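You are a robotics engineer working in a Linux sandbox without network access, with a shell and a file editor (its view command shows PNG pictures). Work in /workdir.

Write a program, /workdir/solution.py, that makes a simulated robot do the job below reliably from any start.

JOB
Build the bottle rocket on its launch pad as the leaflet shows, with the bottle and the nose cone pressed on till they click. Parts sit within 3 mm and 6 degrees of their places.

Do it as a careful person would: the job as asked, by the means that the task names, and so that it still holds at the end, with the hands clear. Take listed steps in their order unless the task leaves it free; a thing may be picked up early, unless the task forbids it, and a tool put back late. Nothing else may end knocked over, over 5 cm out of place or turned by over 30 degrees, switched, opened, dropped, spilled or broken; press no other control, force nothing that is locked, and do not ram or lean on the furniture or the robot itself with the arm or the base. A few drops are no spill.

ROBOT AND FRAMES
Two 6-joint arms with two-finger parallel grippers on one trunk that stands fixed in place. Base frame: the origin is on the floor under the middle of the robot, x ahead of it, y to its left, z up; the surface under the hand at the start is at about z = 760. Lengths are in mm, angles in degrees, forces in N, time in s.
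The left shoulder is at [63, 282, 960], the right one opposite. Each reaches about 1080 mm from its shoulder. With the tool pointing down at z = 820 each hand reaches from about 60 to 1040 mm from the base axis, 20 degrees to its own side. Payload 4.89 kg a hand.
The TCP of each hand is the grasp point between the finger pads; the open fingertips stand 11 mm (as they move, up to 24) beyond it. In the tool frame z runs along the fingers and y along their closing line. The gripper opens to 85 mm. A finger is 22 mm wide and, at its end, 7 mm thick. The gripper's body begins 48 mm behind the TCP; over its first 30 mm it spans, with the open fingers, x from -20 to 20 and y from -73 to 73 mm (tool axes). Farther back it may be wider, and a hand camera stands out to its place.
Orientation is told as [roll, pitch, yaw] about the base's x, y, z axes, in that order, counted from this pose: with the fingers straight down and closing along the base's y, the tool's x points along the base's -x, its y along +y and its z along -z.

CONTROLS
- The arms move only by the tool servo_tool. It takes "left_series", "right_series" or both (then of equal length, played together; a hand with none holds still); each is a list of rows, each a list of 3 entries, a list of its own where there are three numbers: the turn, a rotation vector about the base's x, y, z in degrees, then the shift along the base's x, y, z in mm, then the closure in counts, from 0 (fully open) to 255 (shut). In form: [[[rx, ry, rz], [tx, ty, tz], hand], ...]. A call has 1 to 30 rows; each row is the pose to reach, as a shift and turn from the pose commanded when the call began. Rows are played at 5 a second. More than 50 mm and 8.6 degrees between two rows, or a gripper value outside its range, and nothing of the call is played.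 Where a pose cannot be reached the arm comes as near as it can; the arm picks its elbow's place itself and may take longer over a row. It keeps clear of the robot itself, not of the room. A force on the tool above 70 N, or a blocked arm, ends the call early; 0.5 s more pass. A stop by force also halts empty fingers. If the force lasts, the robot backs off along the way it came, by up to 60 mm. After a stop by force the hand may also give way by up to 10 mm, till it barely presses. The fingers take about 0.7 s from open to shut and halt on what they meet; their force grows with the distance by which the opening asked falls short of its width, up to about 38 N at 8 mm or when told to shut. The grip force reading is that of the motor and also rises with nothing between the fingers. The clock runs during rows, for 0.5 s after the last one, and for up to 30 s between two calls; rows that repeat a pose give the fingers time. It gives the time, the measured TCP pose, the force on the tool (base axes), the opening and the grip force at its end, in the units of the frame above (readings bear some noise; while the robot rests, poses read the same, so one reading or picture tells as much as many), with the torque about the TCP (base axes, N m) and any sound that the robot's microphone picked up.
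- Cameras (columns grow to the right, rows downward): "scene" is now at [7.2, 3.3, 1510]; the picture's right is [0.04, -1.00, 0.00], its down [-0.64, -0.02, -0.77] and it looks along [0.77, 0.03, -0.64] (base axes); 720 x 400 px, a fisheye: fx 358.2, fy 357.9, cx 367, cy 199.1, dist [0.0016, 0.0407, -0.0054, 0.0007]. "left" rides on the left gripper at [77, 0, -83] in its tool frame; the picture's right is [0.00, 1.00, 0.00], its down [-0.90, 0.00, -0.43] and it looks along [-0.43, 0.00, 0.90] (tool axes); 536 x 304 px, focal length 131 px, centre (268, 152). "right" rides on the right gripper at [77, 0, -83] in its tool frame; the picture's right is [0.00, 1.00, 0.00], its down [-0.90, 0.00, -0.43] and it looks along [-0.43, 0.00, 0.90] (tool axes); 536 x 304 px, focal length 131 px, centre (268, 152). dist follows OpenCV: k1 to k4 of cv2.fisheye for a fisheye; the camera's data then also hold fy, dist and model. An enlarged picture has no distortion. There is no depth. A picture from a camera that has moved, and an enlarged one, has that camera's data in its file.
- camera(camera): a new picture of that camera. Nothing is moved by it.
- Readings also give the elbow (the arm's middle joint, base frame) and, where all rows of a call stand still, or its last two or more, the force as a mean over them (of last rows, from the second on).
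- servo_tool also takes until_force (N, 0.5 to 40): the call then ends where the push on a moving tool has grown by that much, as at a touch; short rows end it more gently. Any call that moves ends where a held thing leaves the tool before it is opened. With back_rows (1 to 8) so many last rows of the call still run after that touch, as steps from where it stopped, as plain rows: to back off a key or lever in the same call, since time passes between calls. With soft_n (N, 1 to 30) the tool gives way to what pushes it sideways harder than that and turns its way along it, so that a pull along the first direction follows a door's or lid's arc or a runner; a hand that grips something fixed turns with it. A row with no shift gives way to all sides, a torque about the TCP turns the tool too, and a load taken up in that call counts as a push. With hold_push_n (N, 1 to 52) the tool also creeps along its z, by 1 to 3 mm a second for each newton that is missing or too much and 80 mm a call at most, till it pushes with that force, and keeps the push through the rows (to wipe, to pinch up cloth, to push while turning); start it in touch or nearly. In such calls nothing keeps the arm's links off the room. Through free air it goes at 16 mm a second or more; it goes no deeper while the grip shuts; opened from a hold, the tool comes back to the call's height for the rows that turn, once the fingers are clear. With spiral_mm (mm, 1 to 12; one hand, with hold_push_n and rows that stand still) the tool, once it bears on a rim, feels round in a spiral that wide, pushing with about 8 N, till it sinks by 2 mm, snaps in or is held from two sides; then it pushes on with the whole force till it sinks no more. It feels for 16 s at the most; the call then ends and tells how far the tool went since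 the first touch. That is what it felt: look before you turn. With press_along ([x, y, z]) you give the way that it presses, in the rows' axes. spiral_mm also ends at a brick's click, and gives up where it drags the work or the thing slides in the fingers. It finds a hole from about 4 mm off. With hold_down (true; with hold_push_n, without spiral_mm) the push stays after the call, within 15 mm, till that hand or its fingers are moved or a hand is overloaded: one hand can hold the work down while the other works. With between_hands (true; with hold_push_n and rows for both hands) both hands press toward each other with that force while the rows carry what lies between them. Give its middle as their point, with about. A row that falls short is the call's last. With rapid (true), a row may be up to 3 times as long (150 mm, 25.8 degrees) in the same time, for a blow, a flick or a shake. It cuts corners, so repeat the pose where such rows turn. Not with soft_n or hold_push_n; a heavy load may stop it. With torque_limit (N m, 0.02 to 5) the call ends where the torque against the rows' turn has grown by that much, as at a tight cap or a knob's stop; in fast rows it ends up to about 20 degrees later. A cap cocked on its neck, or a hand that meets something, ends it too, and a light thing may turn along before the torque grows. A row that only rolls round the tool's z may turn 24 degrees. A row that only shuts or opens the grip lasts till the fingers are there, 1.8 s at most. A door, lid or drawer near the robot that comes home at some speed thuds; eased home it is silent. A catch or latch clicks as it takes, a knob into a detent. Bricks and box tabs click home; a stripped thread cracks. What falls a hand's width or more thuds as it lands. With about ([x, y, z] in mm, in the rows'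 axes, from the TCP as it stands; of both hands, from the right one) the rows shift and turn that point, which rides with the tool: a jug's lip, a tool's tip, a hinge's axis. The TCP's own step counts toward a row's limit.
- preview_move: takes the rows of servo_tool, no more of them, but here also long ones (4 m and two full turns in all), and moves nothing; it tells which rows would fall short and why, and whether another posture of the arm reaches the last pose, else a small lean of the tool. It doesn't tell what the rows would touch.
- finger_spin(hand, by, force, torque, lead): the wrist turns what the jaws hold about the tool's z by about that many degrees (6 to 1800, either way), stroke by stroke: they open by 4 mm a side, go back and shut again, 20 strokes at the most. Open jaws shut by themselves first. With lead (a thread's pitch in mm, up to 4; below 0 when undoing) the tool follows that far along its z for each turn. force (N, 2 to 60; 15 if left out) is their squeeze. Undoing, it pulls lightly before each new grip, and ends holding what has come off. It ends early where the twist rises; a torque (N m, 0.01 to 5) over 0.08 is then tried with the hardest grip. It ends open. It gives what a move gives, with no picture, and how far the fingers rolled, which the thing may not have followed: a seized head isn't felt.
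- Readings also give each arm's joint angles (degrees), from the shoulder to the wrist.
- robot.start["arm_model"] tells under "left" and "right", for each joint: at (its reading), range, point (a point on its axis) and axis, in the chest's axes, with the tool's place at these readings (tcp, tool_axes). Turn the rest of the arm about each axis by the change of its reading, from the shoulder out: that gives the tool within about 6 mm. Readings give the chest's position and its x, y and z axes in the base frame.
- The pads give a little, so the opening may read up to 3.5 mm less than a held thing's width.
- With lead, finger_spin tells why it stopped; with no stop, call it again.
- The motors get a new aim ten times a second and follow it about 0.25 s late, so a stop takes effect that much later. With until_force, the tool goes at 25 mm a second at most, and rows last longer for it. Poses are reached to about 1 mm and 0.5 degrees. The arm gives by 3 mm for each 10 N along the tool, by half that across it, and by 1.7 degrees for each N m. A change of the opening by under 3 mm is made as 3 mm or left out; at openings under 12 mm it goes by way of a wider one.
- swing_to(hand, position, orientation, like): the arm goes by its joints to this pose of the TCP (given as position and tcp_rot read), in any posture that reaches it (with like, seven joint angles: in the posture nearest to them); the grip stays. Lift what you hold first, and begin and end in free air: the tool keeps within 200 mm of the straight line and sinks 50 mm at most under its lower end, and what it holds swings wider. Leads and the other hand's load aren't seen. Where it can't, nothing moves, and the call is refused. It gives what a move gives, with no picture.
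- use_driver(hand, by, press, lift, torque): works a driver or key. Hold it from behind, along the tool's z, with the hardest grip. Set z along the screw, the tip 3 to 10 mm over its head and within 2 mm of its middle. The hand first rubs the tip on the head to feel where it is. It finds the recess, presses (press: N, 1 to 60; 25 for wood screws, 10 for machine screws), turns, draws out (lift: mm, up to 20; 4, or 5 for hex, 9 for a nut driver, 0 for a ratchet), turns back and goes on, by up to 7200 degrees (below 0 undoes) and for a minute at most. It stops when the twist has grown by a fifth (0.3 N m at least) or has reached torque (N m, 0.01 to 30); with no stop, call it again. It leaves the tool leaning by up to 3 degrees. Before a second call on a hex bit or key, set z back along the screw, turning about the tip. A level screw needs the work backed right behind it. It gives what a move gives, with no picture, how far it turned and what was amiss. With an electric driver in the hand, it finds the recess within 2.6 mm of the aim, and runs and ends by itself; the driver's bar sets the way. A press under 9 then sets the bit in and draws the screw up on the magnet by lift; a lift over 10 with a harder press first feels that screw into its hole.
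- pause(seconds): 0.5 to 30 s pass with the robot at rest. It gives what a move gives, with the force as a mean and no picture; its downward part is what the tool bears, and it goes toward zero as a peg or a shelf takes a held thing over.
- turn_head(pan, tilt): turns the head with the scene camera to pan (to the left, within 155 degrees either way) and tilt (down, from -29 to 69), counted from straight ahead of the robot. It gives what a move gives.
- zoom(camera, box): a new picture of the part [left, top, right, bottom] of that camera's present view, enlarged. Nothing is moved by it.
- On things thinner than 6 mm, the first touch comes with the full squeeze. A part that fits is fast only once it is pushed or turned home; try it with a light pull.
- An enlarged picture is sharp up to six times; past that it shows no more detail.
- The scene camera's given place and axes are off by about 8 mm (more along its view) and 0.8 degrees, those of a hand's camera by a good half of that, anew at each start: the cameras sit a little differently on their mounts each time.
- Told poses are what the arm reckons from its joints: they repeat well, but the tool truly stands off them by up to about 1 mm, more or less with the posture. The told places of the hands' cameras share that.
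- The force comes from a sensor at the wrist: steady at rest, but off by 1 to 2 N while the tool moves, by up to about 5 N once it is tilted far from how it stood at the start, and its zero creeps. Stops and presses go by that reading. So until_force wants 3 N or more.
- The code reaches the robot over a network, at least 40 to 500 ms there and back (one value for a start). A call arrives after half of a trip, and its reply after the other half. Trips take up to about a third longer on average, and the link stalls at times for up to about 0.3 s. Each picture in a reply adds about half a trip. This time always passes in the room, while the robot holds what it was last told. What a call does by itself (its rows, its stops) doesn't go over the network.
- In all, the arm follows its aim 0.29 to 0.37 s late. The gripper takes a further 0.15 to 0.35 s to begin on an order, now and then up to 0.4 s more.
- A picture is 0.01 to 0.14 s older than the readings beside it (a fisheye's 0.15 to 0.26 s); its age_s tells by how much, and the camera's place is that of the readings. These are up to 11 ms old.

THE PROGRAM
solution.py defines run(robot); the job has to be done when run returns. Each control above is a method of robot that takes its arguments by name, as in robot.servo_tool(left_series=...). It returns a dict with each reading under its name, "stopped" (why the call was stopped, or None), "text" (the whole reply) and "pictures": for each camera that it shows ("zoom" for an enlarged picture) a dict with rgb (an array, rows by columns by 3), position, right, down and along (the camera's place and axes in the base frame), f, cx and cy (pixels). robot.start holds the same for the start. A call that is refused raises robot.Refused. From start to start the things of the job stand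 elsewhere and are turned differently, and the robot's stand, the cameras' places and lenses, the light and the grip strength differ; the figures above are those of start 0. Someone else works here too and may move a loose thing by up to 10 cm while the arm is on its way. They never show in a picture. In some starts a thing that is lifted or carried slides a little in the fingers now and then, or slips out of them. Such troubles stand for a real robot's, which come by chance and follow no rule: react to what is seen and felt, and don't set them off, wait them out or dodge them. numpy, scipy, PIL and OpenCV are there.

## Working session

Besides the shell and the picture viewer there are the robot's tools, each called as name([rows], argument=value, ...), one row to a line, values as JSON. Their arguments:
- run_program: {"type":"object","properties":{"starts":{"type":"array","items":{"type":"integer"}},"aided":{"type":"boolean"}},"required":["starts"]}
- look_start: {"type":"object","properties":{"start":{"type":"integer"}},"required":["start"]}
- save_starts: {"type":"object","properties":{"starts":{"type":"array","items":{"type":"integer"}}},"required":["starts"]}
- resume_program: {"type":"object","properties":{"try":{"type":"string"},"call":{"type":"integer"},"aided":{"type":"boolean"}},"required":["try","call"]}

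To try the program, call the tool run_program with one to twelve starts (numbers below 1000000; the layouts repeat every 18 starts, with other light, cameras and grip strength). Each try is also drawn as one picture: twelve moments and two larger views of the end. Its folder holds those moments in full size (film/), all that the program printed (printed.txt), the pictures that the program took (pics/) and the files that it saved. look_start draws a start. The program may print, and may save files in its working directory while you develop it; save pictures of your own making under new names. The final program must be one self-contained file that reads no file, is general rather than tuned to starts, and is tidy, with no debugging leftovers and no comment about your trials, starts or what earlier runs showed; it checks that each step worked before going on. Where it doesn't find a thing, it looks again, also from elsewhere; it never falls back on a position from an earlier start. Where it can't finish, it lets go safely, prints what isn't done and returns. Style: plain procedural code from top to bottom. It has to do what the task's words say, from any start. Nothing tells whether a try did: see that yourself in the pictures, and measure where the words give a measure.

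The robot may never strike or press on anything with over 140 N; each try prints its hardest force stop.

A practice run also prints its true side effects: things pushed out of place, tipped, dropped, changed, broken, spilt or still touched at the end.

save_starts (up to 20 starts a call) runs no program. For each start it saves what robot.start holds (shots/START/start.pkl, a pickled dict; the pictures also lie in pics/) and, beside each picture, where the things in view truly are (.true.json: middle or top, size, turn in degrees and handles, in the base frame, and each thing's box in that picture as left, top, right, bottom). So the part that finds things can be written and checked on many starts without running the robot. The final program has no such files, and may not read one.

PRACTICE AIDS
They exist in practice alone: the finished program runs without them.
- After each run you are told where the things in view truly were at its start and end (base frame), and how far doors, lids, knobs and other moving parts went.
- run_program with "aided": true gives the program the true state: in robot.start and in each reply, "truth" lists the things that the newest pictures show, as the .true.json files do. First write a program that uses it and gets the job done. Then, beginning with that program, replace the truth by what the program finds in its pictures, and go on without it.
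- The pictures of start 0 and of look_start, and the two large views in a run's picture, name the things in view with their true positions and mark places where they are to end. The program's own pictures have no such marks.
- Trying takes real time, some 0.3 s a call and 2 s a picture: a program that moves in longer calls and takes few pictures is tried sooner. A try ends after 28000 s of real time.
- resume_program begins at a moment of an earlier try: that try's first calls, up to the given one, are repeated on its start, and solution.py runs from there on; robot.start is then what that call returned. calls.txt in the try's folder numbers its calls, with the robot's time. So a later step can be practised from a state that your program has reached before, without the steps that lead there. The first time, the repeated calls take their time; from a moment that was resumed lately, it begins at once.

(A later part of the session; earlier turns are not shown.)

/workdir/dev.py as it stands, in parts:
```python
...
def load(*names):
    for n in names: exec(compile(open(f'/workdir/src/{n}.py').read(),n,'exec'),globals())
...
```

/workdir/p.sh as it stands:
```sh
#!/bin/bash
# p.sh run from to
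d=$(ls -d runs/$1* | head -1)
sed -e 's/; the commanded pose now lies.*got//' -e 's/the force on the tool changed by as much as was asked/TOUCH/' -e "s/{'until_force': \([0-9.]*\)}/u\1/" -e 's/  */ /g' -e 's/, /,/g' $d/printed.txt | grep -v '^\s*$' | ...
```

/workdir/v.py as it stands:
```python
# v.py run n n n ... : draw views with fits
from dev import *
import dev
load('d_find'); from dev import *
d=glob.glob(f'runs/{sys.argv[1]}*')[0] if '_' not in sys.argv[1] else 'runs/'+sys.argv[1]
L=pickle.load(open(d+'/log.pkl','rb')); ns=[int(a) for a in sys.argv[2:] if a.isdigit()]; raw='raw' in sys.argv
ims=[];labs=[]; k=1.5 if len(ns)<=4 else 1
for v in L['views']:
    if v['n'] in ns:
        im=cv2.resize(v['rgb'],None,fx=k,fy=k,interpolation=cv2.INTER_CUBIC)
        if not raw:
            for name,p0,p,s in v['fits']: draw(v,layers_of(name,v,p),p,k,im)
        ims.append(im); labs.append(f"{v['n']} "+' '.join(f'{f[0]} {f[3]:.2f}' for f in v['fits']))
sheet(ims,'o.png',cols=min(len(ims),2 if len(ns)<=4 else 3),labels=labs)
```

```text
truly, at the end (base frame, mm): launch pad middle [822.0, -21.0, 802.0], turned -81.0 degrees; fin collar middle [822.0, -20.0, 845.0], turned -85.0 degrees; rocket fin middle [818.0, 28.0, 855.0], turned 95.0 degrees; rocket fin middle [852.0, 175.0, 800.0], turned 0.0 degrees; rocket fin middle [825.0, -69.0, 883.0], turned -85.0 degrees; rocket fin middle [852.0, 95.0, 800.0], turned 0.0 degrees; rocket bottle middle [866.0, -199.0, 794.0], turned 144.0 degrees; nose cone middle [776.0, -223.0, 805.0], turned -91.0 degrees; leaflet middle [1020.0, -90.0, 893.0], turned -90.0 degrees; rocket second parts board middle [807.0, -261.0, 772.0], turned -91.0 degrees; rocket first parts board middle [810.0, 155.0, 770.0], turned -90.0 degrees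; glue gun switch middle [815.0, -466.0, 846.0], turned to -12.0 degrees (shut -12.0, open 12.0); hot glue stick middle [815.0, -536.0, 865.0], turned 0.0 degrees; hot glue gun middle [815.0, -496.0, 815.0], turned 90.0 degrees; glue gun trigger middle [815.0, -505.0, 804.0], slid to -0.0 (shut 0.0, open 10.0); coin dish middle [985.0, -410.0, 768.0], turned -90.0 degrees
truly, parts that move: glue gun switch turns from -12 (shut) to 12 (open) degrees: -12 at the start, -12 to -12 on the way, -12 at the end; glue gun trigger slides from 0 (shut) to 10 (open) mm: -0 at the start, -0 to -0 on the way, -0 at the end
ool changed by as much as was asked; the commanded pose now lies on the row's line, as far along as the tool got 
  #105 t202.7 l n3 {'hold_push_n': 8, 'spiral_mm': 4, 'press_along': [0, 0, -1]} p[824.6, -65.9, 847.3] r[0.3, -12.0, -85.9] F[1.4, 0.0, 7.4] w4.8/29  {'the left tool went since the first touch': [-0.4, -0.5, -0.8]}
  #106 t205.5 l n10  p[825.0, -66.3, 885.4] r[-0.6, -12.0, -84.5] F[-0.2, -1.1, -0.4] w4.8/29  
SET_IN left red fin on the right -> False
  #107 t206.7 l n2  p[824.3, -65.7, 908.1] r[0.1, -11.8, -85.5] F[-1.0, -0.7, -0.5] w4.8/29  
    held#108 red fin [822.7 -44.9 860.2 -85.2   0.3] moved[-0. -0.  0.] share 0.44 err[-0.3 -0.   8.1 -0.2] tilt4
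    see#109 collar [821.6 -20.9 788.5   4.3   0.1] moved[ 0.5  1.1 -0. ] share 0.11 err[ -0.4  -0.8 -34.   -0.7] tilt2
SET_IN left red fin on the right -> False
Not done: red fin on the right
                                                                                                                                                                                                                                                                                                                                                                                                                                                                                                                                                                                                                                                                                                                                                                                                                                                                                                                                                                                                                                                                                                                                                                                                                                                                                                                                                                                                                                                                                                                                                                                                                                                                END ['red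 fin on the left'] 109

start 5: the program ran to its end; ended at 295 s after 161 calls; force stops 0; side effects: rocket fin3 is still touched; picture: runs/015_start5/film.png
truly, at the start (base frame, mm): launch pad middle [779.0, 99.0, 802.0], turned -94.0 degrees; fin collar middle [717.0, 305.0, 791.0], turned -90.0 degrees; rocket fin middle [802.0, 365.0, 800.0], turned 0.0 degrees; rocket fin middle [802.0, 325.0, 800.0], turned 0.0 degrees; rocket fin middle [802.0, 285.0, 800.0], turned 0.0 degrees; rocket fin middle [802.0, 245.0, 800.0], turned 0.0 degrees; rocket bottle middle [795.0, -147.0, 842.0], turned -90.0 degrees; nose cone middle [728.0, -67.0, 805.0], turned -90.0 degrees; short bottle sleeve middle [725.0, 505.0, 804.0], turned -90.0 degrees; rocket first parts board middle [760.0, 305.0, 770.0], turned -90.0 degrees; tall bottle sleeve middle [725.0, 635.0, 817.0], turned -90.0 degrees; glue gun switch middle [765.0, -316.0, 846.0], turned to -12.0 degrees (shut -12.0, open 12.0); plain bank tube middle [855.0, 510.0, 810.0], turned -90.0 degrees; rocket second parts board middle [760.0, -105.0, 772.0], turned -90.0 degrees; hot glue stick middle [765.0, -386.0, 865.0], turned 0.0 degrees; hot glue gun middle [765.0, -346.0, 815.0], turned 90.0 degrees
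truly, at the end (base frame, mm): launch pad middle [767.0, 97.0, 802.0], turned -86.0 degrees; fin collar middle [767.0, 97.0, 843.0], turned -90.0 degrees; rocket fin middle [768.0, 145.0, 853.0], turned 90.0 degrees; rocket fin middle [720.0, 98.0, 855.0], turned -180.0 degrees; rocket fin middle [767.0, 50.0, 856.0], turned -90.0 degrees; rocket fin middle [816.0, 97.0, 879.0], turned -2.0 degrees; rocket bottle middle [795.0, -147.0, 842.0], turned -90.0 degrees; nose cone middle [728.0, -67.0, 805.0], turned -90.0 degrees; leaflet middle [961.0, 72.0, 893.0], turned -91.0 degrees; rocket second parts board middle [760.0, -105.0, 772.0], turned -90.0 degrees; rocket first parts board middle [760.0, 305.0, 770.0], turned -90.0 degrees; hot glue stick middle [765.0, -386.0, 865.0], turned 0.0 degrees; glue gun switch middle [765.0, -316.0, 846.0], turned to -12.0 degrees (shut -12.0, open 12.0); hot glue gun middle [765.0, -346.0, 815.0], turned 90.0 degrees; glue gun trigger middle [765.0, -355.0, 804.0], slid to -0.0 (shut 0.0, open 10.0); hot glue stick middle [877.0, -345.0, 813.0], turned 61.0 degrees
truly, parts that move: glue gun switch turns from -12 (shut) to 12 (open) degrees: -12 at the start, -12 to -12 on the way, -12 at the end; glue gun trigger slides from 0 (shut) to 10 (open) mm: -0 at the start, -0 to -0 on the way, -0 at the end
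 the tool changed by as much as was asked; the commanded pose now lies on the row's line, as far along as the tool got 
  #157 t291.0 l n3 {'hold_push_n': 8, 'spiral_mm': 4, 'press_along': [0, 0, -1]} p[815.5, 96.5, 854.9] r[0.9, -0.4, -1.7] F[5.1, 4.3, 6.9] w5.1/24  {'the left tool went since the first touch': [0.1, -0.7, -0.4]}
  #158 t293.5 l n9  p[813.4, 95.0, 887.7] r[-0.1, 0.1, -1.5] F[3.0, -0.6, -1.4] w4.8/24  
SET_IN left yellow fin at the back -> False
  #159 t294.6 l n2  p[814.4, 96.4, 910.7] r[0.2, 0.3, -2.3] F[0.3, -1.2, -0.9] w5.1/24  
    held#160 yellow fin [792.4  97.4 862.8  -1.7   0.3] moved[-0.2 -0.  -0. ] share 0.52 err[ 0.7 -0.4 14.7  0.3] tilt3
    see#161 collar [770.1 100.6 790.6   1.4   0.2] moved[0.3 1.3 0. ] share 0.19 err[  3.    3.5 -29.9   1.4] tilt2
SET_IN left yellow fin at the back -> False
Not done: yellow fin at the back
                                                                                                                                                                                                                                                                                                                                                                                                                                                                                                                                                                                                                                                                                                                                                                                                                                                                                                                                                                                                                                                                                                                                                                                                                                                                                                                                                                                                                                                                                                                                                                                            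                                                                    END ['yellow fin in front'] 161

start 6: the program ran to its end; ended at 353 s after 194 calls; force stops 0; side effects: none; picture: runs/015_start6/film.png
truly, at the start (base frame, mm): launch pad middle [867.0, 30.0, 802.0], turned -84.0 degrees; fin collar middle [811.0, 176.0, 791.0], turned 139.0 degrees; rocket fin middle [891.0, 301.0, 800.0], turned 1.0 degrees; rocket fin middle [892.0, 262.0, 800.0], turned 1.0 degrees; rocket fin middle [893.0, 222.0, 800.0], turned 1.0 degrees; rocket fin middle [894.0, 182.0, 800.0], turned 1.0 degrees; rocket bottle middle [830.0, -212.0, 794.0], turned 81.0 degrees; nose cone middle [828.0, -117.0, 805.0], turned -90.0 degrees; glue gun switch middle [865.0, -366.0, 846.0], turned to -12.0 degrees (shut -12.0, open 12.0); hot glue stick middle [865.0, -436.0, 865.0], turned 0.0 degrees; hot glue gun middle [865.0, -396.0, 815.0], turned 90.0 degrees; rocket second parts board middle [860.0, -155.0, 772.0], turned -90.0 degrees; hot glue stick middle [977.0, -395.0, 813.0], turned 61.0 degrees; short bottle sleeve middle [825.0, 455.0, 804.0], turned -90.0 degrees; rocket first parts board middle [851.0, 240.0, 770.0], turned -89.0 degrees; hot glue stick middle [995.0, -426.0, 813.0], turned 180.0 degrees
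truly, at the end (base frame, mm): launch pad middle [868.0, 30.0, 802.0], turned -84.0 degrees; fin collar middle [868.0, 31.0, 812.0], turned 179.0 degrees; rocket fin middle [868.0, 78.0, 824.0], turned 89.0 degrees; rocket fin middle [820.0, 31.0, 824.0], turned 179.0 degrees; rocket fin middle [867.0, -17.0, 824.0], turned -91.0 degrees; rocket fin middle [916.0, 30.0, 824.0], turned -1.0 degrees; rocket bottle middle [868.0, 31.0, 892.0], turned -131.0 degrees; nose cone middle [868.0, 31.0, 979.0], turned -74.0 degrees; glue gun switch middle [865.0, -366.0, 846.0], turned to -12.0 degrees (shut -12.0, open 12.0); short bottle sleeve middle [825.0, 455.0, 804.0], turned -90.0 degrees; hot glue stick middle [865.0, -436.0, 865.0], turned 0.0 degrees; hot glue gun middle [865.0, -396.0, 815.0], turned 90.0 degrees; rocket first parts board middle [851.0, 241.0, 770.0], turned -88.0 degrees; tall bottle sleeve middle [825.0, 585.0, 817.0], turned -90.0 degrees; rocket second parts board middle [860.0, -155.0, 772.0], turned -90.0 degrees
truly, parts that move: glue gun switch turns from -12 (shut) to 12 (open) degrees: -12 at the start, -12 to -12 on the way, -12 at the end; glue gun trigger slides from 0 (shut) to 10 (open) mm: -0 at the start, -0 to -0 on the way, -0 at the end
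.5] w0.0/26  
  #190 t338.7 r n4  p[864.1, 29.3, 1065.2] r[0.0, -30.3, 19.7] F[-0.6, -0.3, 1.2] w0.0/26  
  #191 t342.2 r n16 {'until_force': 4} p[864.4, 29.4, 1042.5] r[0.3, -29.9, 20.1] F[-0.8, -1.0, 2.5] w0.0/25 stopped in row 15 (right hand): the force on the tool changed by as much as was asked; the commanded pose now lies on the row's line, as far along as the tool got 
  #192 t347.5 r n29 {'until_force': 21} p[864.4, 28.7, 1041.1] r[0.1, -30.3, 20.2] F[-1.4, -0.5, 3.5] w0.0/24 stopped in row 23 (right hand): the force on the tool changed by as much as was asked; the commanded pose now lies on the row's line, as far along as the tool got {'heard': 'snap'}
  #193 t348.9 r n4  p[864.4, 29.4, 1069.4] r[-0.1, -29.6, 20.3] F[-1.4, -0.7, 0.3] w0.0/26  
SET_IN right cone -> True
  #194 t353.3 r n18  p[520.0, -330.1, 1000.1] r[0.0, -0.1, -0.1] F[-0.1, 0.4, -0.2] w0.0/26  
                                                                                                                                                                                                                                                                                                                                                                                                                                                                                                                                                                                                                                                                                                                                                                                                                                                                                                                                                                                                                                                                                                                                                                                                                                                                                                                                                                                                                                                                                                                                                                             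                                                                                   END ['cone'] 194

start 7: the program ran to its end; ended at 396 s after 193 calls; force stops 0; side effects: none; picture: runs/015_start7/film.png
truly, at the start (base frame, mm): launch pad middle [841.0, 86.0, 802.0], turned -91.0 degrees; fin collar middle [770.0, 368.0, 791.0], turned -174.0 degrees; rocket fin middle [853.0, 357.0, 800.0], turned -1.0 degrees; rocket fin middle [853.0, 317.0, 800.0], turned -1.0 degrees; rocket fin middle [852.0, 277.0, 800.0], turned -1.0 degrees; rocket fin middle [852.0, 237.0, 800.0], turned -1.0 degrees; rocket bottle middle [749.0, -160.0, 794.0], turned -143.0 degrees; nose cone middle [775.0, -73.0, 805.0], turned -90.0 degrees; short bottle sleeve middle [775.0, 505.0, 804.0], turned -90.0 degrees; tall bottle sleeve middle [775.0, 635.0, 817.0], turned -90.0 degrees; rocket first parts board middle [811.0, 298.0, 770.0], turned -91.0 degrees; rocket second parts board middle [807.0, -110.0, 772.0], turned -90.0 degrees; plain bank tube middle [905.0, 510.0, 810.0], turned -90.0 degrees; glue gun switch middle [815.0, -316.0, 846.0], turned to -12.0 degrees (shut -12.0, open 12.0); hot glue stick middle [815.0, -386.0, 865.0], turned 0.0 degrees; hot glue gun middle [815.0, -346.0, 815.0], turned 90.0 degrees
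truly, at the end (base frame, mm): launch pad middle [841.0, 86.0, 802.0], turned -91.0 degrees; fin collar middle [841.0, 86.0, 812.0], turned 180.0 degrees; rocket fin middle [842.0, 134.0, 824.0], turned 90.0 degrees; rocket fin middle [793.0, 86.0, 824.0], turned 180.0 degrees; rocket fin middle [840.0, 38.0, 824.0], turned -90.0 degrees; rocket fin middle [889.0, 86.0, 824.0], turned 0.0 degrees; rocket bottle middle [841.0, 86.0, 892.0], turned -122.0 degrees; nose cone middle [841.0, 86.0, 979.0], turned -87.0 degrees; hot glue stick middle [815.0, -386.0, 865.0], turned 0.0 degrees; glue gun switch middle [815.0, -316.0, 846.0], turned to -12.0 degrees (shut -12.0, open 12.0); hot glue gun middle [815.0, -346.0, 815.0], turned 90.0 degrees; short bottle sleeve middle [775.0, 505.0, 804.0], turned -90.0 degrees; rocket first parts board middle [811.0, 298.0, 770.0], turned -91.0 degrees; rocket second parts board middle [807.0, -110.0, 772.0], turned -90.0 degrees; tall bottle sleeve middle [775.0, 635.0, 817.0], turned -90.0 degrees; hot glue stick middle [927.0, -345.0, 813.0], turned 61.0 degrees
truly, parts that move: glue gun switch turns from -12 (shut) to 12 (open) degrees: -12 at the start, -12 to -12 on the way, -12 at the end; glue gun trigger slides from 0 (shut) to 10 (open) mm: -0 at the start, -0 to -0 on the way, -0 at the end; hot plate switch turns from -12 (shut) to 12 (open) degrees: -12 at the start, -12 to -12 on the way, -12 at the end
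 -0.1] w0.0/24  
  #189 t380.4 r n3  p[836.6, 83.8, 1064.3] r[-0.3, -30.1, 20.3] F[0.0, -0.1, 0.3] w0.0/24  
  #190 t384.3 r n16 {'until_force': 4} p[836.5, 84.0, 1041.7] r[-0.3, -30.1, 20.3] F[0.3, -0.2, 1.6] w0.0/23 stopped in row 16 (right hand): the force on the tool changed by as much as was asked; the commanded pose now lies on the row's line, as far along as the tool got 
  #191 t389.6 r n29 {'until_force': 21} p[836.2, 83.6, 1040.3] r[-0.1, -30.6, 20.2] F[0.7, -0.8, 3.8] w0.0/23 stopped in row 22 (right hand): the force on the tool changed by as much as was asked; the commanded pose now lies on the row's line, as far along as the tool got {'heard': 'snap'}
  #192 t391.3 r n4  p[837.1, 84.0, 1068.5] r[-0.2, -29.7, 20.2] F[0.9, -0.2, 0.6] w0.0/24  
SET_IN right cone -> True
  #193 t396.0 r n19  p[520.3, -329.7, 999.7] r[0.0, 0.0, -0.2] F[-0.6, -0.5, 1.1] w0.0/25  
                                                                                                                                                                                                                                                                                                                                                                                                                                                                                                                                                                                                                                                                                                                                                                                                                                                                                                                                                                                                                                                                                                                                                                                                                                                                                                                                                                                                                                                                                                                                                                             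                                                                                   END ['cone'] 193

start 8: the program ran to its end; ended at 83 s after 58 calls; force stops 0; side effects: rocket fin0 is still touched; picture: runs/015_start8/film.png
truly, at the start (base frame, mm): launch pad middle [679.0, -49.0, 802.0], turned -90.0 degrees; fin collar middle [828.0, 198.0, 782.0], turned 2.0 degrees; rocket fin middle [709.0, 222.0, 800.0], turned 6.0 degrees; rocket fin middle [714.0, 182.0, 800.0], turned 6.0 degrees; rocket fin middle [718.0, 143.0, 800.0], turned 6.0 degrees; rocket fin middle [722.0, 103.0, 800.0], turned 6.0 degrees; rocket bottle middle [707.0, -317.0, 794.0], turned 49.0 degrees; nose cone middle [678.0, -217.0, 805.0], turned -89.0 degrees; glue gun switch middle [715.0, -466.0, 846.0], turned to -12.0 degrees (shut -12.0, open 12.0); rocket second parts board middle [711.0, -254.0, 772.0], turned -89.0 degrees; hot glue stick middle [715.0, -536.0, 865.0], turned 0.0 degrees; hot glue gun middle [715.0, -496.0, 815.0], turned 90.0 degrees; short bottle sleeve middle [675.0, 355.0, 804.0], turned -90.0 degrees; hot glue stick middle [827.0, -495.0, 813.0], turned 61.0 degrees; rocket first parts board middle [674.0, 158.0, 770.0], turned -84.0 degrees; coin middle [858.0, -395.0, 765.0], turned 110.0 degrees
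truly, at the end (base frame, mm): launch pad middle [679.0, -49.0, 802.0], turned -90.0 degrees; fin collar middle [678.0, -49.0, 812.0], turned 0.0 degrees; rocket fin middle [678.0, 1.0, 876.0], turned 90.0 degrees; rocket fin middle [714.0, 183.0, 800.0], turned 6.0 degrees; rocket fin middle [718.0, 143.0, 800.0], turned 6.0 degrees; rocket fin middle [722.0, 103.0, 800.0], turned 6.0 degrees; rocket bottle middle [707.0, -317.0, 794.0], turned 49.0 degrees; nose cone middle [678.0, -217.0, 805.0], turned -89.0 degrees; rocket first parts board middle [674.0, 158.0, 770.0], turned -84.0 degrees; leaflet middle [920.0, -90.0, 893.0], turned -90.0 degrees; glue gun switch middle [715.0, -466.0, 846.0], turned to -12.0 degrees (shut -12.0, open 12.0); rocket second parts board middle [711.0, -254.0, 772.0], turned -89.0 degrees; hot glue stick middle [715.0, -536.0, 865.0], turned 0.0 degrees; hot glue gun middle [715.0, -496.0, 815.0], turned 90.0 degrees; short bottle sleeve middle [675.0, 355.0, 804.0], turned -90.0 degrees; hot glue stick middle [827.0, -495.0, 813.0], turned 61.0 degrees
truly, parts that move: glue gun switch turns from -12 (shut) to 12 (open) degrees: -12 at the start, -12 to -12 on the way, -12 at the end
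679.1 -24.4 862.   90.    0.3] moved[ 0. -0.  0.] share 0.27 err[ 1.2 -2.4 17.1 -0. ] tilt0
SET_IN left red fin on the left -> False
  #53 t80.1 l n2  p[679.3, 1.7, 909.2] r[-0.3, 12.0, 90.2] F[0.1, -0.2, 1.4] w4.9/30  
    held#54 red fin [679.7 -24.3 861.2  90.5   0.3] moved[-0. -0.  0.] share 0.28 err[ 1.4 -2.2 17.2  0.5] tilt0
SET_IN left red fin on the left -> False
  #55 t81.3 l n2  p[679.5, 1.5, 910.2] r[0.1, 11.9, 89.9] F[0.6, 0.9, 0.3] w4.9/30  
    held#56 red fin [679.2 -24.4 862.1  90.    0.3] moved[-0. -0.  0.] share 0.28 err[ 1.4 -2.4 17.2 -0. ] tilt0
SET_IN left red fin on the left -> False
  #57 t82.6 l n2  p[679.1, 0.8, 910.1] r[0.1, 11.9, 89.9] F[0.6, 0.4, 0.2] w4.9/30  
    held#58 red fin [678.8 -25.1 862.   90.    0.3] moved[-0. -0.  0.] share 0.28 err[ 1.  -2.1 17.1 -0. ] tilt0
SET_IN left red fin on the left -> False
Not done: red fin on the left
                                                                                                                                                                                                                                                                                                                                                                                                                                                                                                                                                                                                                                                                                                                                                                                                                                                                                                                                                                                                                                                                                                                                                                                                                                                                                                                                                                                                                                                                                                                                                                              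                                                                                  END ['collar'] 58

start 12: the program ran to its end; ended at 449 s after 207 calls; force stops 0; side effects: none; picture: runs/015_start12/film.png
truly, at the start (base frame, mm): launch pad middle [849.0, -51.0, 802.0], turned -74.0 degrees; fin collar middle [818.0, 140.0, 791.0], turned -87.0 degrees; rocket fin middle [899.0, 205.0, 800.0], turned 3.0 degrees; rocket fin middle [901.0, 165.0, 800.0], turned 3.0 degrees; rocket fin middle [904.0, 125.0, 800.0], turned 3.0 degrees; rocket fin middle [906.0, 85.0, 800.0], turned 3.0 degrees; rocket bottle middle [920.0, -263.0, 795.0], turned 10.0 degrees; nose cone middle [830.0, -238.0, 805.0], turned -94.0 degrees; glue gun switch middle [865.0, -466.0, 846.0], turned to -12.0 degrees (shut -12.0, open 12.0); hot glue stick middle [865.0, -536.0, 865.0], turned 0.0 degrees; hot glue gun middle [865.0, -496.0, 815.0], turned 90.0 degrees; short bottle sleeve middle [825.0, 355.0, 804.0], turned -90.0 degrees; glue gun trigger middle [865.0, -505.0, 804.0], slid to -0.0 (shut 0.0, open 10.0); rocket second parts board middle [860.0, -278.0, 772.0], turned -94.0 degrees; rocket first parts board middle [861.0, 142.0, 770.0], turned -87.0 degrees; tall bottle sleeve middle [825.0, 485.0, 817.0], turned -90.0 degrees
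truly, at the end (base frame, mm): launch pad middle [849.0, -53.0, 802.0], turned -74.0 degrees; fin collar middle [849.0, -53.0, 812.0], turned -91.0 degrees; rocket fin middle [849.0, -5.0, 824.0], turned 89.0 degrees; rocket fin middle [801.0, -52.0, 824.0], turned 179.0 degrees; rocket fin middle [848.0, -101.0, 824.0], turned -91.0 degrees; rocket fin middle [897.0, -53.0, 824.0], turned -1.0 degrees; rocket bottle middle [849.0, -53.0, 892.0], turned -179.0 degrees; nose cone middle [849.0, -53.0, 979.0], turned -89.0 degrees; short bottle sleeve middle [825.0, 355.0, 804.0], turned -90.0 degrees; tall bottle sleeve middle [825.0, 485.0, 817.0], turned -90.0 degrees; glue gun switch middle [865.0, -466.0, 846.0], turned to -12.0 degrees (shut -12.0, open 12.0); rocket second parts board middle [860.0, -278.0, 772.0], turned -94.0 degrees; hot glue stick middle [865.0, -536.0, 865.0], turned 0.0 degrees; hot glue gun middle [865.0, -496.0, 815.0], turned 90.0 degrees; glue gun trigger middle [865.0, -505.0, 804.0], slid to -0.0 (shut 0.0, open 10.0)
truly, parts that move: glue gun switch turns from -12 (shut) to 12 (open) degrees: -12 at the start, -12 to -12 on the way, -12 at the end; glue gun trigger slides from 0 (shut) to 10 (open) mm: -0 at the start, -0 to -0 on the way, -0 at the end
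, -0.8] w0.0/20  
  #203 t433.3 r n4  p[847.7, -54.3, 1064.5] r[0.2, -19.9, 19.8] F[0.3, 0.7, -0.8] w0.0/20  
  #204 t437.4 r n16 {'until_force': 4} p[847.5, -54.4, 1041.4] r[0.2, -19.9, 19.8] F[0.2, 1.5, -0.3] w0.0/17 stopped in row 16 (right hand): the force on the tool changed by as much as was asked; the commanded pose now lies on the row's line, as far along as the tool got 
  #205 t442.5 r n29 {'until_force': 21} p[847.4, -54.4, 1040.2] r[0.3, -20.2, 19.8] F[0.5, 0.7, 2.2] w0.0/17 stopped in row 22 (right hand): the force on the tool changed by as much as was asked; the commanded pose now lies on the row's line, as far along as the tool got {'heard': 'snap'}
  #206 t444.3 r n4  p[847.0, -55.0, 1069.6] r[-0.3, -20.1, 20.0] F[0.6, 0.9, -1.1] w0.0/20  
SET_IN right cone -> True
  #207 t448.5 r n16  p[520.5, -329.1, 999.6] r[0.1, 0.3, -0.2] F[-0.6, 0.8, 0.1] w0.0/20  
                                                                                                                                                                                                                                                                                                                                                                                                                                                                                                                                                                                                                                                                                                                                                                                                                                                                                                                                                                                                                                                                                                                                                                                                                                                                                                                                                                                                                                                                                                                                                                             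                                                                                   END ['cone'] 207
```

```bash
cd /workdir && (echo S8; ./p.sh 015_start8 33 52; echo S2;  ./p.sh 015_start2 62 75; echo S1; ./p.sh 015_start1 78 96) | cut -c1-250
```

```text
S8
 see#33 pad [679.1 -48.6 761.4 0.4 0.1] moved[0.1 0.3 0.2] share 0.96 err[0. 0.4 1.9 0. ] tilt0
 #34 t38.9 l n2 p[679.9,-48.9,887.3] r[0.2,-0.1,0.0] F[0.5,-0.3,0.4] w58.9/32 
 #35 t45.5 l n30 u5 p[680.1,-49.0,851.9] r[0.2,0.0,0.5] F[1.5,-0.4,0.3] w58.9/32 
 #36 t50.2 l n20 u5 p[680.0,-48.7,830.0] r[-0.3,0.2,0.1] F[3.5,-0.5,1.6] w58.9/33 
 #37 t52.7 l n23 u8.0 p[680.0,-48.7,826.1] r[-0.2,0.4,0.1] F[2.1,-0.2,1.7] w58.9/33 stopped in row 9 (left hand): TOUCH 
 #38 t54.8 l n5 p[680.0,-48.7,826.2] r[-0.2,0.4,0.1] F[1.6,-0.2,1.4] w77.2/0 
 #39 t57.0 l n8 p[679.8,-48.3,896.1] r[-0.2,0.4,0.1] F[0.9,0.4,0.1] w77.2/0 
SET_IN left collar -> True
CHOOSE_GRIP left red fin on the left -> (0,array([26.,0.,48.]),12)
 #40 t59.5 l n5 p[679.8,-48.3,896.2] r[-0.2,0.4,0.1] F[0.8,0.0,0.4] w22.9/0 
 #41 t62.5 l n11 p[729.7,224.7,900.3] r[0.0,11.9,6.5] F[0.6,0.8,0.3] w22.9/0 
 #42 t64.2 l n5 p[721.7,223.4,864.0] r[0.1,11.9,7.0] F[0.9,0.8,1.0] w22.9/0 
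 see#43 red fin [686.4 219.8 769.1 6.6 0. ] moved[0.3 0.6 0. ] share 0.97 err[1.3 0.6 0.1 0.6] tilt0
 #44 t65.4 l n2 p[721.9,223.2,861.9] r[0.1,11.9,6.5] F[0.7,0.5,-0.6] w22.9/0 
 #45 t68.3 l n11 u5 p[712.8,223.5,817.0] r[-0.4,12.1,6.4] F[1.2,0.6,0.1] w22.9/0 
 see#46 red fin [686.5 219.8 769.1 6.3 0. ] moved[0.2 0. 0.1] share 0.95 err[1.5 0.4 0.1 0.3] tilt0
 #47 t69.6 l n2 u5 p[711.6,222.7,817.3] r[0.1,12.0,6.5] F[0.7,0.7,0.4] w22.9/0 
 #48 t71.7 l n5 p[711.6,222.7,817.3] r[0.1,12.0,6.5] F[0.7,0.4,0.4] w4.9/30 
 #49 t73.6 l n6 p[711.4,222.9,841.6] r[0.1,12.0,6.5] F[0.5,0.2,-0.3] w4.9/30 
 #50 t75.0 l n4 p[711.5,222.5,876.9] r[0.2,12.2,6.5] F[0.2,0.3,-0.3] w4.9/31 
TAKE left red fin on the left -> True
 #51 t78.8 l n15 p[679.3,1.5,910.1] r[0.2,11.9,89.9] F[0.3,0.2,0.1] w4.9/30 
 held#52 red fin [679.1 -24.4 862. 90. 0.3] moved[ 0. -0. 0.] share 0.27 err[ 1.2 -2.4 17.1 -0. ] tilt0
SET_IN left red fin on the left -> False
S2
 #62 t121.1 l n9 p[671.4,140.2,909.1] r[0.0,12.0,90.3] F[0.4,-0.5,0.3] w22.8/0 
SET_IN left red fin on the left -> True
CHOOSE_GRIP left red fin on the right -> (0,array([26.,0.,48.]),12)
 #63 t124.8 l n14 p[768.6,242.0,899.7] r[0.0,12.0,3.0] F[-0.8,0.4,0.0] w22.8/0 
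 #64 t126.6 l n5 p[760.9,241.2,863.8] r[0.0,12.0,3.0] F[-0.2,0.6,0.1] w22.8/0 
 see#65 red fin [724.3 239.1 769.1 2.5 0. ] moved[-0.7 -0.3 0.1] share 1.00 err[ 0.3 0.2 0.1 -0.5] tilt0
 #66 t128.2 l n2 p[759.8,240.2,862.1] r[0.0,12.0,2.5] F[-0.3,0.3,0.2] w22.8/0 
 #67 t131.2 l n11 u5 p[750.1,240.4,817.5] r[0.0,12.0,2.5] F[0.1,0.1,0.5] w22.8/0 
 see#68 red fin [723.7 238.8 769.1 2.2 0. ] moved[-0.5 -0.3 0.1] share 0.93 err[-0.2 -0.3 0.1 -0.8] tilt0
 #69 t132.7 l n2 u5 p[749.4,239.6,817.1] r[0.0,12.0,2.0] F[-0.4,0.5,0.1] w22.8/0 
 #70 t135.2 l n5 p[749.4,239.7,817.0] r[0.0,12.0,2.1] F[-0.5,1.3,0.2] w4.8/41 
 #71 t137.2 l n6 p[749.8,239.8,842.3] r[0.0,12.0,2.0] F[-0.1,0.4,-0.5] w4.8/41 
 #72 t138.9 l n4 p[749.5,239.8,877.1] r[0.0,12.0,2.0] F[-0.3,0.9,0.6] w4.8/41 
TAKE left red fin on the right -> True
 #73 t143.6 l n19 p[673.4,24.6,910.1] r[0.1,11.8,-89.7] F[-0.5,0.3,0.8] w4.8/41 
 held#74 red fin [673.6 50.5 862. -89.9 0.2] moved[0.3 0. 0. ] share 0.23 err[-0.4 2.5 23.1 0.1] tilt0
SET_IN left red fin on the right -> False
 #75 t145.2 l n2 p[674.3,25.8,909.9] r[0.1,11.9,-89.7] F[-0.5,0.7,0.6] w4.8/40 
S1
 see#78 collar [853.3 47.4 789.4 0.5 0.2] moved[-0. -0.2 -0.1] share 0.88 err[ 0.2 -0.6 -0.1 0.5] tilt0
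 #79 t141.7 l n2 p[853.8,2.7,886.2] r[-0.3,-11.9,-89.6] F[0.5,0.2,0.3] w4.7/24 
 #80 t148.5 l n30 u5 p[853.5,3.0,849.4] r[0.2,-12.0,-89.2] F[0.2,-0.3,0.1] w4.7/24 
 #81 t150.8 l n7 u5 p[853.5,2.9,844.0] r[0.2,-12.0,-89.7] F[-0.1,0.0,0.6] w4.7/24 
 #82 t154.2 l n23 u12.0 p[853.6,3.2,839.8] r[0.2,-11.9,-89.7] F[-0.2,-0.1,1.0] w5.1/24 stopped in row 13 (left hand): TOUCH 
 #83 t156.6 l n5 p[853.7,3.1,839.8] r[0.2,-11.9,-89.7] F[-0.2,0.1,0.2] w22.6/0 
 #84 t159.1 l n8 p[853.5,17.2,908.2] r[0.2,-11.9,-89.7] F[0.0,-0.1,0.1] w22.6/0 
SET_IN left red fin on the right -> True
CHOOSE_GRIP left yellow fin in front -> (0,array([21.,0.,48.]),0)
 #85 t163.0 l n15 p[899.4,270.5,901.5] r[0.0,0.0,2.9] F[-0.8,0.3,0.3] w22.6/0 
 #86 t164.8 l n5 p[898.9,270.5,865.2] r[0.0,0.1,2.3] F[-0.2,0.4,0.3] w22.6/0 
 see#87 yellow fin [878. 268.3 769.1 2.2 0. ] moved[-0.3 -1.2 0. ] share 1.00 err[0.1 1.2 0.1 0.2] tilt0
 #88 t166.5 l n2 p[898.7,269.4,863.2] r[0.0,0.1,2.3] F[0.0,0.0,0.8] w22.6/0 
 #89 t169.5 l n11 u5 p[899.4,269.1,816.8] r[0.0,0.0,2.3] F[-0.4,0.1,0.0] w22.6/0 
 see#90 yellow fin [877.5 267.9 769.1 1.3 0. ] moved[-0.6 -0.4 -0. ] share 1.00 err[-0.4 0.5 0.1 -0.7] tilt0
 #91 t171.2 l n2 u5 p[898.4,268.0,817.1] r[0.0,0.0,1.3] F[-0.4,0.1,0.3] w22.6/0 
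 #92 t173.5 l n5 p[898.4,268.1,817.1] r[0.0,0.1,1.4] F[0.1,0.3,0.4] w4.7/25 
 #93 t175.6 l n6 p[897.9,268.2,842.8] r[0.0,0.1,1.3] F[-0.6,0.3,-0.2] w4.7/24 
 #94 t177.2 l n4 p[898.3,268.3,877.9] r[0.0,0.0,1.4] F[-0.5,0.2,0.1] w4.7/24 
TAKE left yellow fin in front -> True
 #95 t181.6 l n27 p[817.7,153.1,921.9] r[0.1,0.0,-92.6] F[-0.2,0.5,0.3] w0.0/22 stopped in row 18 (left hand): the held thing left the tool; the commanded pose is now the measured one {'heard': 'thud'}
TRAVEL stopped in row 18 (left hand): the held thing left the tool; the commanded pose is now the measured one
SET_IN left yellow fin in front -> False
 #96 t185.3 l n14 p[808.0,46.5,909.3] r[-0.2,0.0,-179.6] F[-0.6,0.1,0.1] w0.0/21 
```

```bash
cd /workdir && (echo S3; ./p.sh 015_start3 72 107; echo S5;  ./p.sh 015_start5 122 150) | cut -c1-230
```

```text
S3
 see#72 red fin [824.8 134.1 768.9 -0.7 0. ] moved[-1.4 -0. -0.1] share 0.99 err[-3.1 -1.2 -0.1 -0.7] tilt0
 #73 t133.2 l n2 u5 p[846.4,134.1,816.4] r[0.1,-11.9,-0.3] F[-0.4,-0.2,0.3] w22.8/0 
 #74 t135.4 l n5 p[846.3,134.0,817.4] r[0.1,-11.9,-0.3] F[-0.2,-0.4,1.1] w5.2/30 
 #75 t137.4 l n6 p[846.2,133.9,842.6] r[0.1,-11.9,-0.3] F[0.2,0.3,-0.1] w4.8/29 
 #76 t139.0 l n4 p[846.5,134.0,877.2] r[0.1,-11.9,-0.3] F[0.1,0.4,-0.4] w4.8/29 
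TAKE left red fin on the right -> True
 #77 t143.4 l n18 p[817.0,-66.1,908.1] r[-0.3,-12.2,-90.6] F[-0.5,0.1,1.0] w5.2/29 
 held#78 red fin [817. -45.2 860.1 -90.6 0.3] moved[ 0. -0.1 0. ] share 0.40 err[-1.1 0.7 9.1 -0.6] tilt4
 see#79 collar [820.5 -21.4 788.7 4.4 0. ] moved[ 2.3 0. -0.2] share 0.90 err[-1.5 -1.4 -0.8 0.4] tilt0
 #80 t145.5 l n4 p[824.0,-67.1,891.9] r[0.0,-11.7,-85.5] F[-3.2,-0.6,10.9] w5.2/29 
 held#81 red fin [822.3 -45.9 844.1 -85.5 0.4] moved[-0.1 -0. 0. ] share 0.41 err[-0.7 0.8 9.9 -0.5] tilt4
 see#82 collar [820.8 -21.8 788.9 4.8 0.2] moved[ 0.3 -0.3 0.1] share 0.89 err[-1.2 -1.8 -1.6 -0.2] tilt1
 #83 t147.1 l n2 p[824.4,-68.4,890.0] r[0.3,-12.0,-85.6] F[-2.3,-4.6,19.2] w5.2/29 
 #84 t148.6 l n30 u5 p[825.1,-67.9,887.9] r[0.4,-12.1,-85.6] F[-0.9,-1.1,1.8] w5.2/29 stopped in row 4 (left hand): TOUCH 
 #85 t154.8 l n3 {'hold_push_n': 8,'spiral_mm': 4,'press_along': [0,0,-1]} p[825.1,-65.5,848.1] r[-0.1,-11.3,-85.3] F[-0.1,-0.4,2.4] w5.2/30 stopped in row 3 (left hand): it sank and bears again,or is held from two sides; the comm
 #86 t157.6 l n10 p[824.9,-66.2,889.8] r[-0.3,-11.9,-85.2] F[-0.5,-0.2,-0.2] w5.2/29 
SET_IN left red fin on the right -> False
 #87 t158.8 l n2 p[824.5,-66.2,908.2] r[0.1,-12.1,-85.3] F[-0.5,0.1,0.1] w5.2/29 
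 held#88 red fin [822.9 -45.4 860.2 -85.2 0.1] moved[ 0. -0.1 0. ] share 0.46 err[-1.1 0.6 8.2 -0.2] tilt2
 see#89 collar [820.9 -21.6 788.7 4.9 0.1] moved[ 0.1 0.2 -0.1] share 0.90 err[-1.1 -0.6 -0.8 -0.1] tilt0
 #90 t160.8 l n4 p[824.7,-66.1,885.9] r[0.2,-12.1,-85.3] F[-0.2,0.3,1.8] w5.2/30 
 held#91 red fin [823.1 -45.3 838. -85.1 0.2] moved[-0. -0.1 0. ] share 0.45 err[-0.9 -0.4 7.9 -0.1] tilt2
 see#92 collar [820.9 -21.6 788.6 4.8 0.1] moved[ 0. -0. -0.1] share 0.89 err[-1.1 -0.6 -1.9 -0.2] tilt0
 #93 t162.4 l n2 p[824.6,-66.5,884.7] r[-0.2,-11.7,-85.3] F[-0.2,0.6,0.7] w4.8/29 
 #94 t166.9 l n30 u5 p[824.7,-65.8,866.1] r[-0.2,-11.8,-85.2] F[-0.4,1.1,0.3] w4.8/29 stopped in row 19 (left hand): TOUCH 
 #95 t170.6 l n3 {'hold_push_n': 8,'spiral_mm': 4,'press_along': [0,0,-1]} p[824.6,-65.0,848.1] r[-0.2,-11.9,-85.1] F[-0.9,0.1,1.8] w4.8/29 stopped in row 3 (left hand): it sank and bears again,or is held from two sides; the comma
 #96 t173.4 l n10 p[825.2,-66.0,889.8] r[-0.1,-11.9,-85.2] F[-0.2,0.2,0.0] w5.2/29 
SET_IN left red fin on the right -> False
 #97 t174.6 l n2 p[824.5,-66.8,908.0] r[-0.1,-11.9,-85.2] F[-0.5,-0.2,0.1] w5.2/29 
 held#98 red fin [822.6 -45.9 860.1 -85.1 0.3] moved[ 0. -0.1 0. ] share 0.47 err[-1.2 -0.1 8. -0.1] tilt2
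 see#99 collar [820.9 -22. 788.7 4.9 0.1] moved[-0. -0.4 0.1] share 0.90 err[-1.1 -1. -0.8 -0.1] tilt0
 #100 t176.6 l n4 p[824.6,-66.6,885.8] r[0.3,-12.0,-85.3] F[0.0,0.1,2.4] w5.2/29 
 held#101 red fin [823.1 -45.8 837.9 -85. 0.3] moved[ 0. -0. 0.] share 0.47 err[-0.9 0.1 7.8 -0. ] tilt2
 see#102 collar [821.1 -22. 788.6 4.9 0.1] moved[ 0.2 0.1 -0.1] share 0.89 err[-0.8 -0.9 -1.9 -0.1] tilt0
 #103 t178.2 l n2 p[824.4,-66.0,884.5] r[0.0,-12.3,-85.7] F[-0.4,0.5,0.1] w5.2/29 
 #104 t183.2 l n30 u5 p[824.8,-65.4,862.9] r[-0.1,-12.1,-85.1] F[-1.1,0.4,0.4] w5.2/29 stopped in row 21 (left hand): TOUCH 
 #105 t202.7 l n3 {'hold_push_n': 8,'spiral_mm': 4,'press_along': [0,0,-1]} p[824.6,-65.9,847.3] r[0.3,-12.0,-85.9] F[1.4,0.0,7.4] w4.8/29 {'the left tool went since the first touch': [-0.4,-0.5,-0.8]}
 #106 t205.5 l n10 p[825.0,-66.3,885.4] r[-0.6,-12.0,-84.5] F[-0.2,-1.1,-0.4] w4.8/29 
SET_IN left red fin on the right -> False
 #107 t206.7 l n2 p[824.3,-65.7,908.1] r[0.1,-11.8,-85.5] F[-1.0,-0.7,-0.5] w4.8/29 
S5
 #122 t198.4 l n4 p[798.3,245.1,877.9] r[-0.1,-0.2,0.2] F[0.5,-0.4,-0.6] w4.8/25 
TAKE left yellow fin at the back -> True
 #123 t200.7 l n8 p[824.0,99.4,909.0] r[0.0,0.2,0.2] F[0.5,-0.5,-0.3] w4.8/24 
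 held#124 yellow fin [802.7 99.3 861.1 0.3 0.3] moved[-0. 0.1 -0. ] share 0.42 err[ 1. 0.5 16. 0.3] tilt1
 see#125 collar [778.7 99.2 790.4 0.9 0. ] moved[-0. -0.1 -0. ] share 0.89 err[-0.3 0.2 0.9 -0.1] tilt0
 #126 t202.4 l n4 p[823.5,99.5,886.9] r[0.0,-0.3,0.7] F[0.4,-0.5,-0.3] w4.8/24 
 held#127 yellow fin [802.6 99.2 838.8 0.9 0.3] moved[-0. -0.1 -0. ] share 0.49 err[ 0.6 0.7 15.9 -0.1] tilt0
 see#128 collar [778.6 99.1 790.3 0.7 0. ] moved[-0.1 -0.1 -0.1] share 0.94 err[-0.3 0.1 0.8 -0.3] tilt0
 #129 t203.7 l n2 p[823.5,99.5,887.0] r[0.0,0.2,0.7] F[-0.2,-0.5,-0.1] w4.8/25 
 #130 t210.2 l n30 u5 p[824.1,99.9,856.9] r[0.0,0.3,0.7] F[0.0,-0.3,0.4] w4.8/25 stopped in row 29 (left hand): TOUCH 
 #131 t227.4 l n3 {'hold_push_n': 8,'spiral_mm': 4,'press_along': [0,0,-1]} p[821.9,102.4,855.9] r[0.2,-0.2,4.3] F[2.0,-1.3,6.8] w4.8/24 {'the left tool went since the first touch': [-2.2,2.4,-1.0]}
 #132 t229.9 l n9 p[822.5,99.7,887.5] r[0.2,0.3,0.5] F[0.0,-0.6,-0.9] w4.8/25 
SET_IN left yellow fin at the back -> False
 #133 t230.9 l n2 p[823.5,99.5,909.9] r[0.1,0.1,0.5] F[-0.1,-0.8,-0.3] w4.8/24 
 held#134 yellow fin [802.3 99.4 861.9 0.8 0.1] moved[-0. 0. -0.] share 0.40 err[ 0.5 -0.2 15.9 -0.2] tilt3
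 see#135 collar [775.3 98.2 790.5 0.8 0.1] moved[-3.3 -0.9 0.2] share 0.89 err[-0.7 0.2 1. -0.2] tilt0
 #136 t232.7 l n4 p[821.5,98.6,887.0] r[0.1,-0.3,0.5] F[3.1,-0.5,0.6] w4.8/24 
 held#137 yellow fin [800.5 98.5 838.9 0.8 0.2] moved[-0.1 -0. -0. ] share 0.49 err[ 0.5 -0.1 16. -0.2] tilt2
 see#138 collar [775. 98.4 790.4 0.7 0.1] moved[-0.3 0.1 -0.1] share 0.93 err[ 0. 0.3 0.9 -0.3] tilt0
 #139 t234.0 l n2 p[820.8,98.9,887.1] r[0.1,-0.4,0.5] F[3.5,-0.5,-0.1] w4.8/24 
 held#140 yellow fin [799.8 98.8 838.9 0.9 0.4] moved[-0.1 -0. -0. ] share 0.51 err[ 0.7 0.2 16.1 -0.1] tilt2
 see#141 collar [774.5 98.7 790.4 0.7 0.1] moved[-0.5 0.4 -0. ] share 0.92 err[-0.5 -0.3 -0.1 0.7] tilt0
 #142 t235.3 l n2 p[819.4,98.7,886.7] r[0.1,0.2,0.0] F[3.3,-0.5,0.4] w4.8/24 
 #143 t242.0 l n30 u5 p[819.5,98.4,855.9] r[0.6,0.0,0.0] F[1.0,-0.9,0.9] w4.8/24 stopped in row 30 (left hand): TOUCH 
 #144 t259.3 l n3 {'hold_push_n': 8,'spiral_mm': 4,'press_along': [0,0,-1]} p[818.8,97.8,855.4] r[0.5,0.1,-1.0] F[2.2,0.1,7.0] w5.1/25 {'the left tool went since the first touch': [-0.1,-0.9,-0.6]}
 #145 t261.7 l n9 p[818.9,98.5,887.4] r[0.1,0.3,1.4] F[1.1,0.1,-0.7] w5.1/25 
SET_IN left yellow fin at the back -> False
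 #146 t262.8 l n2 p[819.7,99.3,910.1] r[0.1,-0.2,0.4] F[0.2,-0.5,-0.2] w4.8/24 
 held#147 yellow fin [798.5 99.3 862. 0.8 0.2] moved[-0. 0. 0.] share 0.46 err[ 0.5 -0.4 15.1 0.8] tilt3
 see#148 collar [771.8 98.9 790.4 -2.3 0.1] moved[-2.8 0.2 -0. ] share 0.89 err[-0.3 -0.1 0.9 -0.3] tilt0
 #149 t264.5 l n4 p[817.8,96.4,887.1] r[0.7,-0.5,-2.9] F[3.4,-0.8,0.3] w4.8/24 
 held#150 yellow fin [796.7 97.9 838.9 -2.4 0.6] moved[-0.1 -0. -0. ] share 0.51 err[ 0.6 -0.3 16.1 0.6] tilt3
```

```bash
cd /workdir && python v.py 015_start8 46 52 raw && cp o.png o1.png && python v.py 015_start3 47 78 88 raw; python - <<'E'
import pickle
for s in (1,2,3,5,8):
    L=pickle.load(open(f'runs/015_start{s}/log.pkl','rb'))
    print(s,[v['n'] for v in L['views']])
L=pickle.load(open(f'runs/015_start1/log.pkl','rb'))
print([t for t in L['views'][-1]['truth'] if 'fin' in t['name']])
E
for s in 6 7 12; do ./p.sh 015_start$s | grep 'held#' | cut -c1-130 | awk '{print $2,$3,$(NF-6),$(NF-5),$(NF-4),$(NF-3),$(NF-2),$(NF-1),$NF}' | tr '\n' ';'; echo; done
```

```text
1 [2, 3, 5, 6, 8, 10, 11, 12, 13, 14, 15, 20, 23, 29, 30, 32, 33, 43, 46, 52, 53, 55, 56, 65, 68, 74, 75, 77, 78, 87, 90, 97, 99, 101]
2 [2, 3, 5, 6, 8, 10, 11, 12, 13, 14, 15, 20, 23, 29, 30, 32, 33, 43, 46, 52, 53, 55, 56, 65, 68, 74, 76, 78, 80]
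3 [2, 3, 5, 6, 8, 10, 11, 12, 13, 14, 15, 20, 23, 29, 30, 32, 33, 43, 46, 52, 53, 55, 56, 58, 59, 69, 72, 78, 79, 81, 82, 88, 89, 91, 92, 98, 99, 101, 102, 108, 109]
5 [2, 3, 5, 6, 8, 10, 11, 12, 13, 14, 15, 16, 21, 24, 30, 31, 33, 34, 44, 47, 53, 54, 56, 57, 59, 60, 69, 72, 78, 79, 81, 82, 91, 94, 101, 102, 104, 105, 115, 118, 124, 125, 127, 128, 134, 135, 137, 138, 140, 141, 147, 148, 150, 151, 153, 154, 160, 161]
8 [2, 3, 5, 6, 8, 10, 11, 12, 13, 14, 15, 20, 23, 29, 30, 32, 33, 43, 46, 52, 54, 56, 58]
[{'name': 'fin collar', 'centre': [853.0, 47.0, 812.0], 'size': [59.0, 59.0, 45.0], 'yaw': -89.0, 'tilt': 0, 'foot_top_z': [790.0, 835.0]}, {'name': 'rocket fin', 'centre': [853.0, 95.0, 824.0], 'size': [53.0, 10.0, 62.0], 'yaw': 91.0, 'tilt': 1, 'foot_top_z': [792.0, 855.0]}, {'name': 'rocket fin', 'centre': [811.0, 211.0, 795.0], 'size': [53.0, 10.0, 62.0], 'yaw': 102.0, 'tilt': 90, 'foot_top_z': [769.0, 822.0]}, {'name': 'rocket fin', 'centre': [854.0, -1.0, 824.0], 'size': [53.0, 10.0, 62.0], 'yaw': -89.0, 'tilt': 1, 'foot_top_z': [792.0, 855.0]}, {'name': 'rocket fin', 'centre': [905.0, 188.0, 800.0], 'size': [53.0, 10.0, 62.0], 'yaw': 2.0, 'tilt': 0, 'foot_top_z': [769.0, 831.0]}]
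collar [869. 0.57 err[ 1. -0.6 0.8 -0.2] tilt0;collar [868.4 0.60 err[ 0.6 0.2 0.6 -0.2] tilt0;red fin err[ 0.5 0.6 -0.4 -0. ] tilt0;red fin share 0.86 err[-0.3 -0. -0.7 -0.1] tilt0;red fin 0.60 err[ 0.2 0.9 1.9 -0.6] tilt2;red fin 0.60 err[ 0.2 1.2 2.6 -0.2] tilt2;yellow fin share 0.61 err[-0.4 -0.2 5.4 -0.2] tilt2;yellow fin share 0.61 err[-0.6 0. 5.2 -0.2] tilt1;yellow fin 0.82 err[ 0.2 -0.2 -0. -0.7] tilt1;yellow fin 0.77 err[ 0.2 -0.4 0.2 -0.7] tilt0;bottle [867.2 err[ 0.5 -0.5 -0.5 0. ] tilt0;bottle [866.1 err[ 0.1 0.3 -0.5 0. ] tilt0;bottle [868.3 err[ 0.5 -0.2 -0.2 0. ] tilt1;cone [867.9 err[ 0.6 -0. -0.3 0. ] tilt0;cone [867.7 err[ 0.9 0.2 -0. 0. ] tilt0;cone [867.8 0.78 err[ 1. 0. -0. 0.] tilt1;
collar [842.3 0.63 err[ 1.1 -0.4 -0.2 0.3] tilt0;collar [841.9 0.69 err[ 0.9 -0.3 0.9 -0.1] tilt0;red fin 0.92 err[ 0.5 -0.6 -0.2 0.2] tilt0;red fin 0.93 err[ 0.4 -0.3 -0.3 0.2] tilt0;red fin 0.92 err[ 0.5 -0.4 -0.2 -0.3] tilt0;red fin 0.62 err[ 0.3 -1.4 6.4 0.1] tilt2;red fin 0.70 err[ 0.1 -1.1 6.9 -0.4] tilt2;yellow fin share 0.70 err[-0.1 -0.5 -0.4 -0.2] tilt0;yellow fin share 0.70 err[-0.2 -0.5 0.4 0.3] tilt0;yellow fin 0.76 err[ 0.7 -0.3 -0.8 -0.5] tilt0;yellow fin 0.75 err[ 1. -0.2 0. -0.5] tilt0;bottle [841.5 err[ 0.7 -0.7 -0.8 0. ] tilt0;bottle [839.8 err[ 0.1 -1.1 -0.5 0. ] tilt0;bottle [841.8 err[ 0.3 -1. -0.5 0. ] tilt1;cone [841.6 err[ 1.2 -1.2 -1.1 0. ] tilt1;cone [840.6 err[ 0.7 -1.5 -0.8 0. ] tilt1;
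collar [846.9 0.63 err[0.2 0.4 0.6 0. ] tilt1;collar [848.1 share 0.66 err[0. 0.3 0.5 0.1] tilt1;red fin 0.88 err[ 0.7 0.9 -0.3 -0.3] tilt0;red fin share 0.89 err[0.7 0.9 0.2 0.1] tilt0;red fin err[ 0.4 2.3 0.8 -0. ] tilt1;red fin share 0.57 err[-0.1 3.2 0.2 0.3] tilt0;yellow fin share 0.74 err[-0.5 0.1 0.3 0.2] tilt0;yellow fin share 0.75 err[-0.6 1.1 0.3 -0.4] tilt0;yellow fin share 0.77 err[-0.5 1.3 0.4 -0.4] tilt0;yellow fin share 0.76 err[-0.5 0.7 0.1 0.4] tilt0;yellow fin share 0.73 err[-1. -0.3 0. -0.1] tilt0;bottle [843.9 0.58 err[-1.2 -1.5 -0.2 0. ] tilt1;bottle [848.6 0.62 err[-1.3 -1.4 -0.5 0. ] tilt2;bottle [848.6 0.70 err[-0.9 -1.2 -0.7 0. ] tilt1;bottle [849. 0.73 err[-1.7 -2.1 -0.4 0. ] tilt2;bottle [848.8 0.72 err[-1.7 -1.4 -0.4 0. ] tilt1;cone [848.1 0.63 err[-0.9 -0.7 0.5 0. ] tilt1;cone [849.1 0.64 err[-1. -1.5 0.6 0. ] tilt1;cone [848.9 0.64 err[-0.8 -1. 0.5 0. ] tilt0;
```

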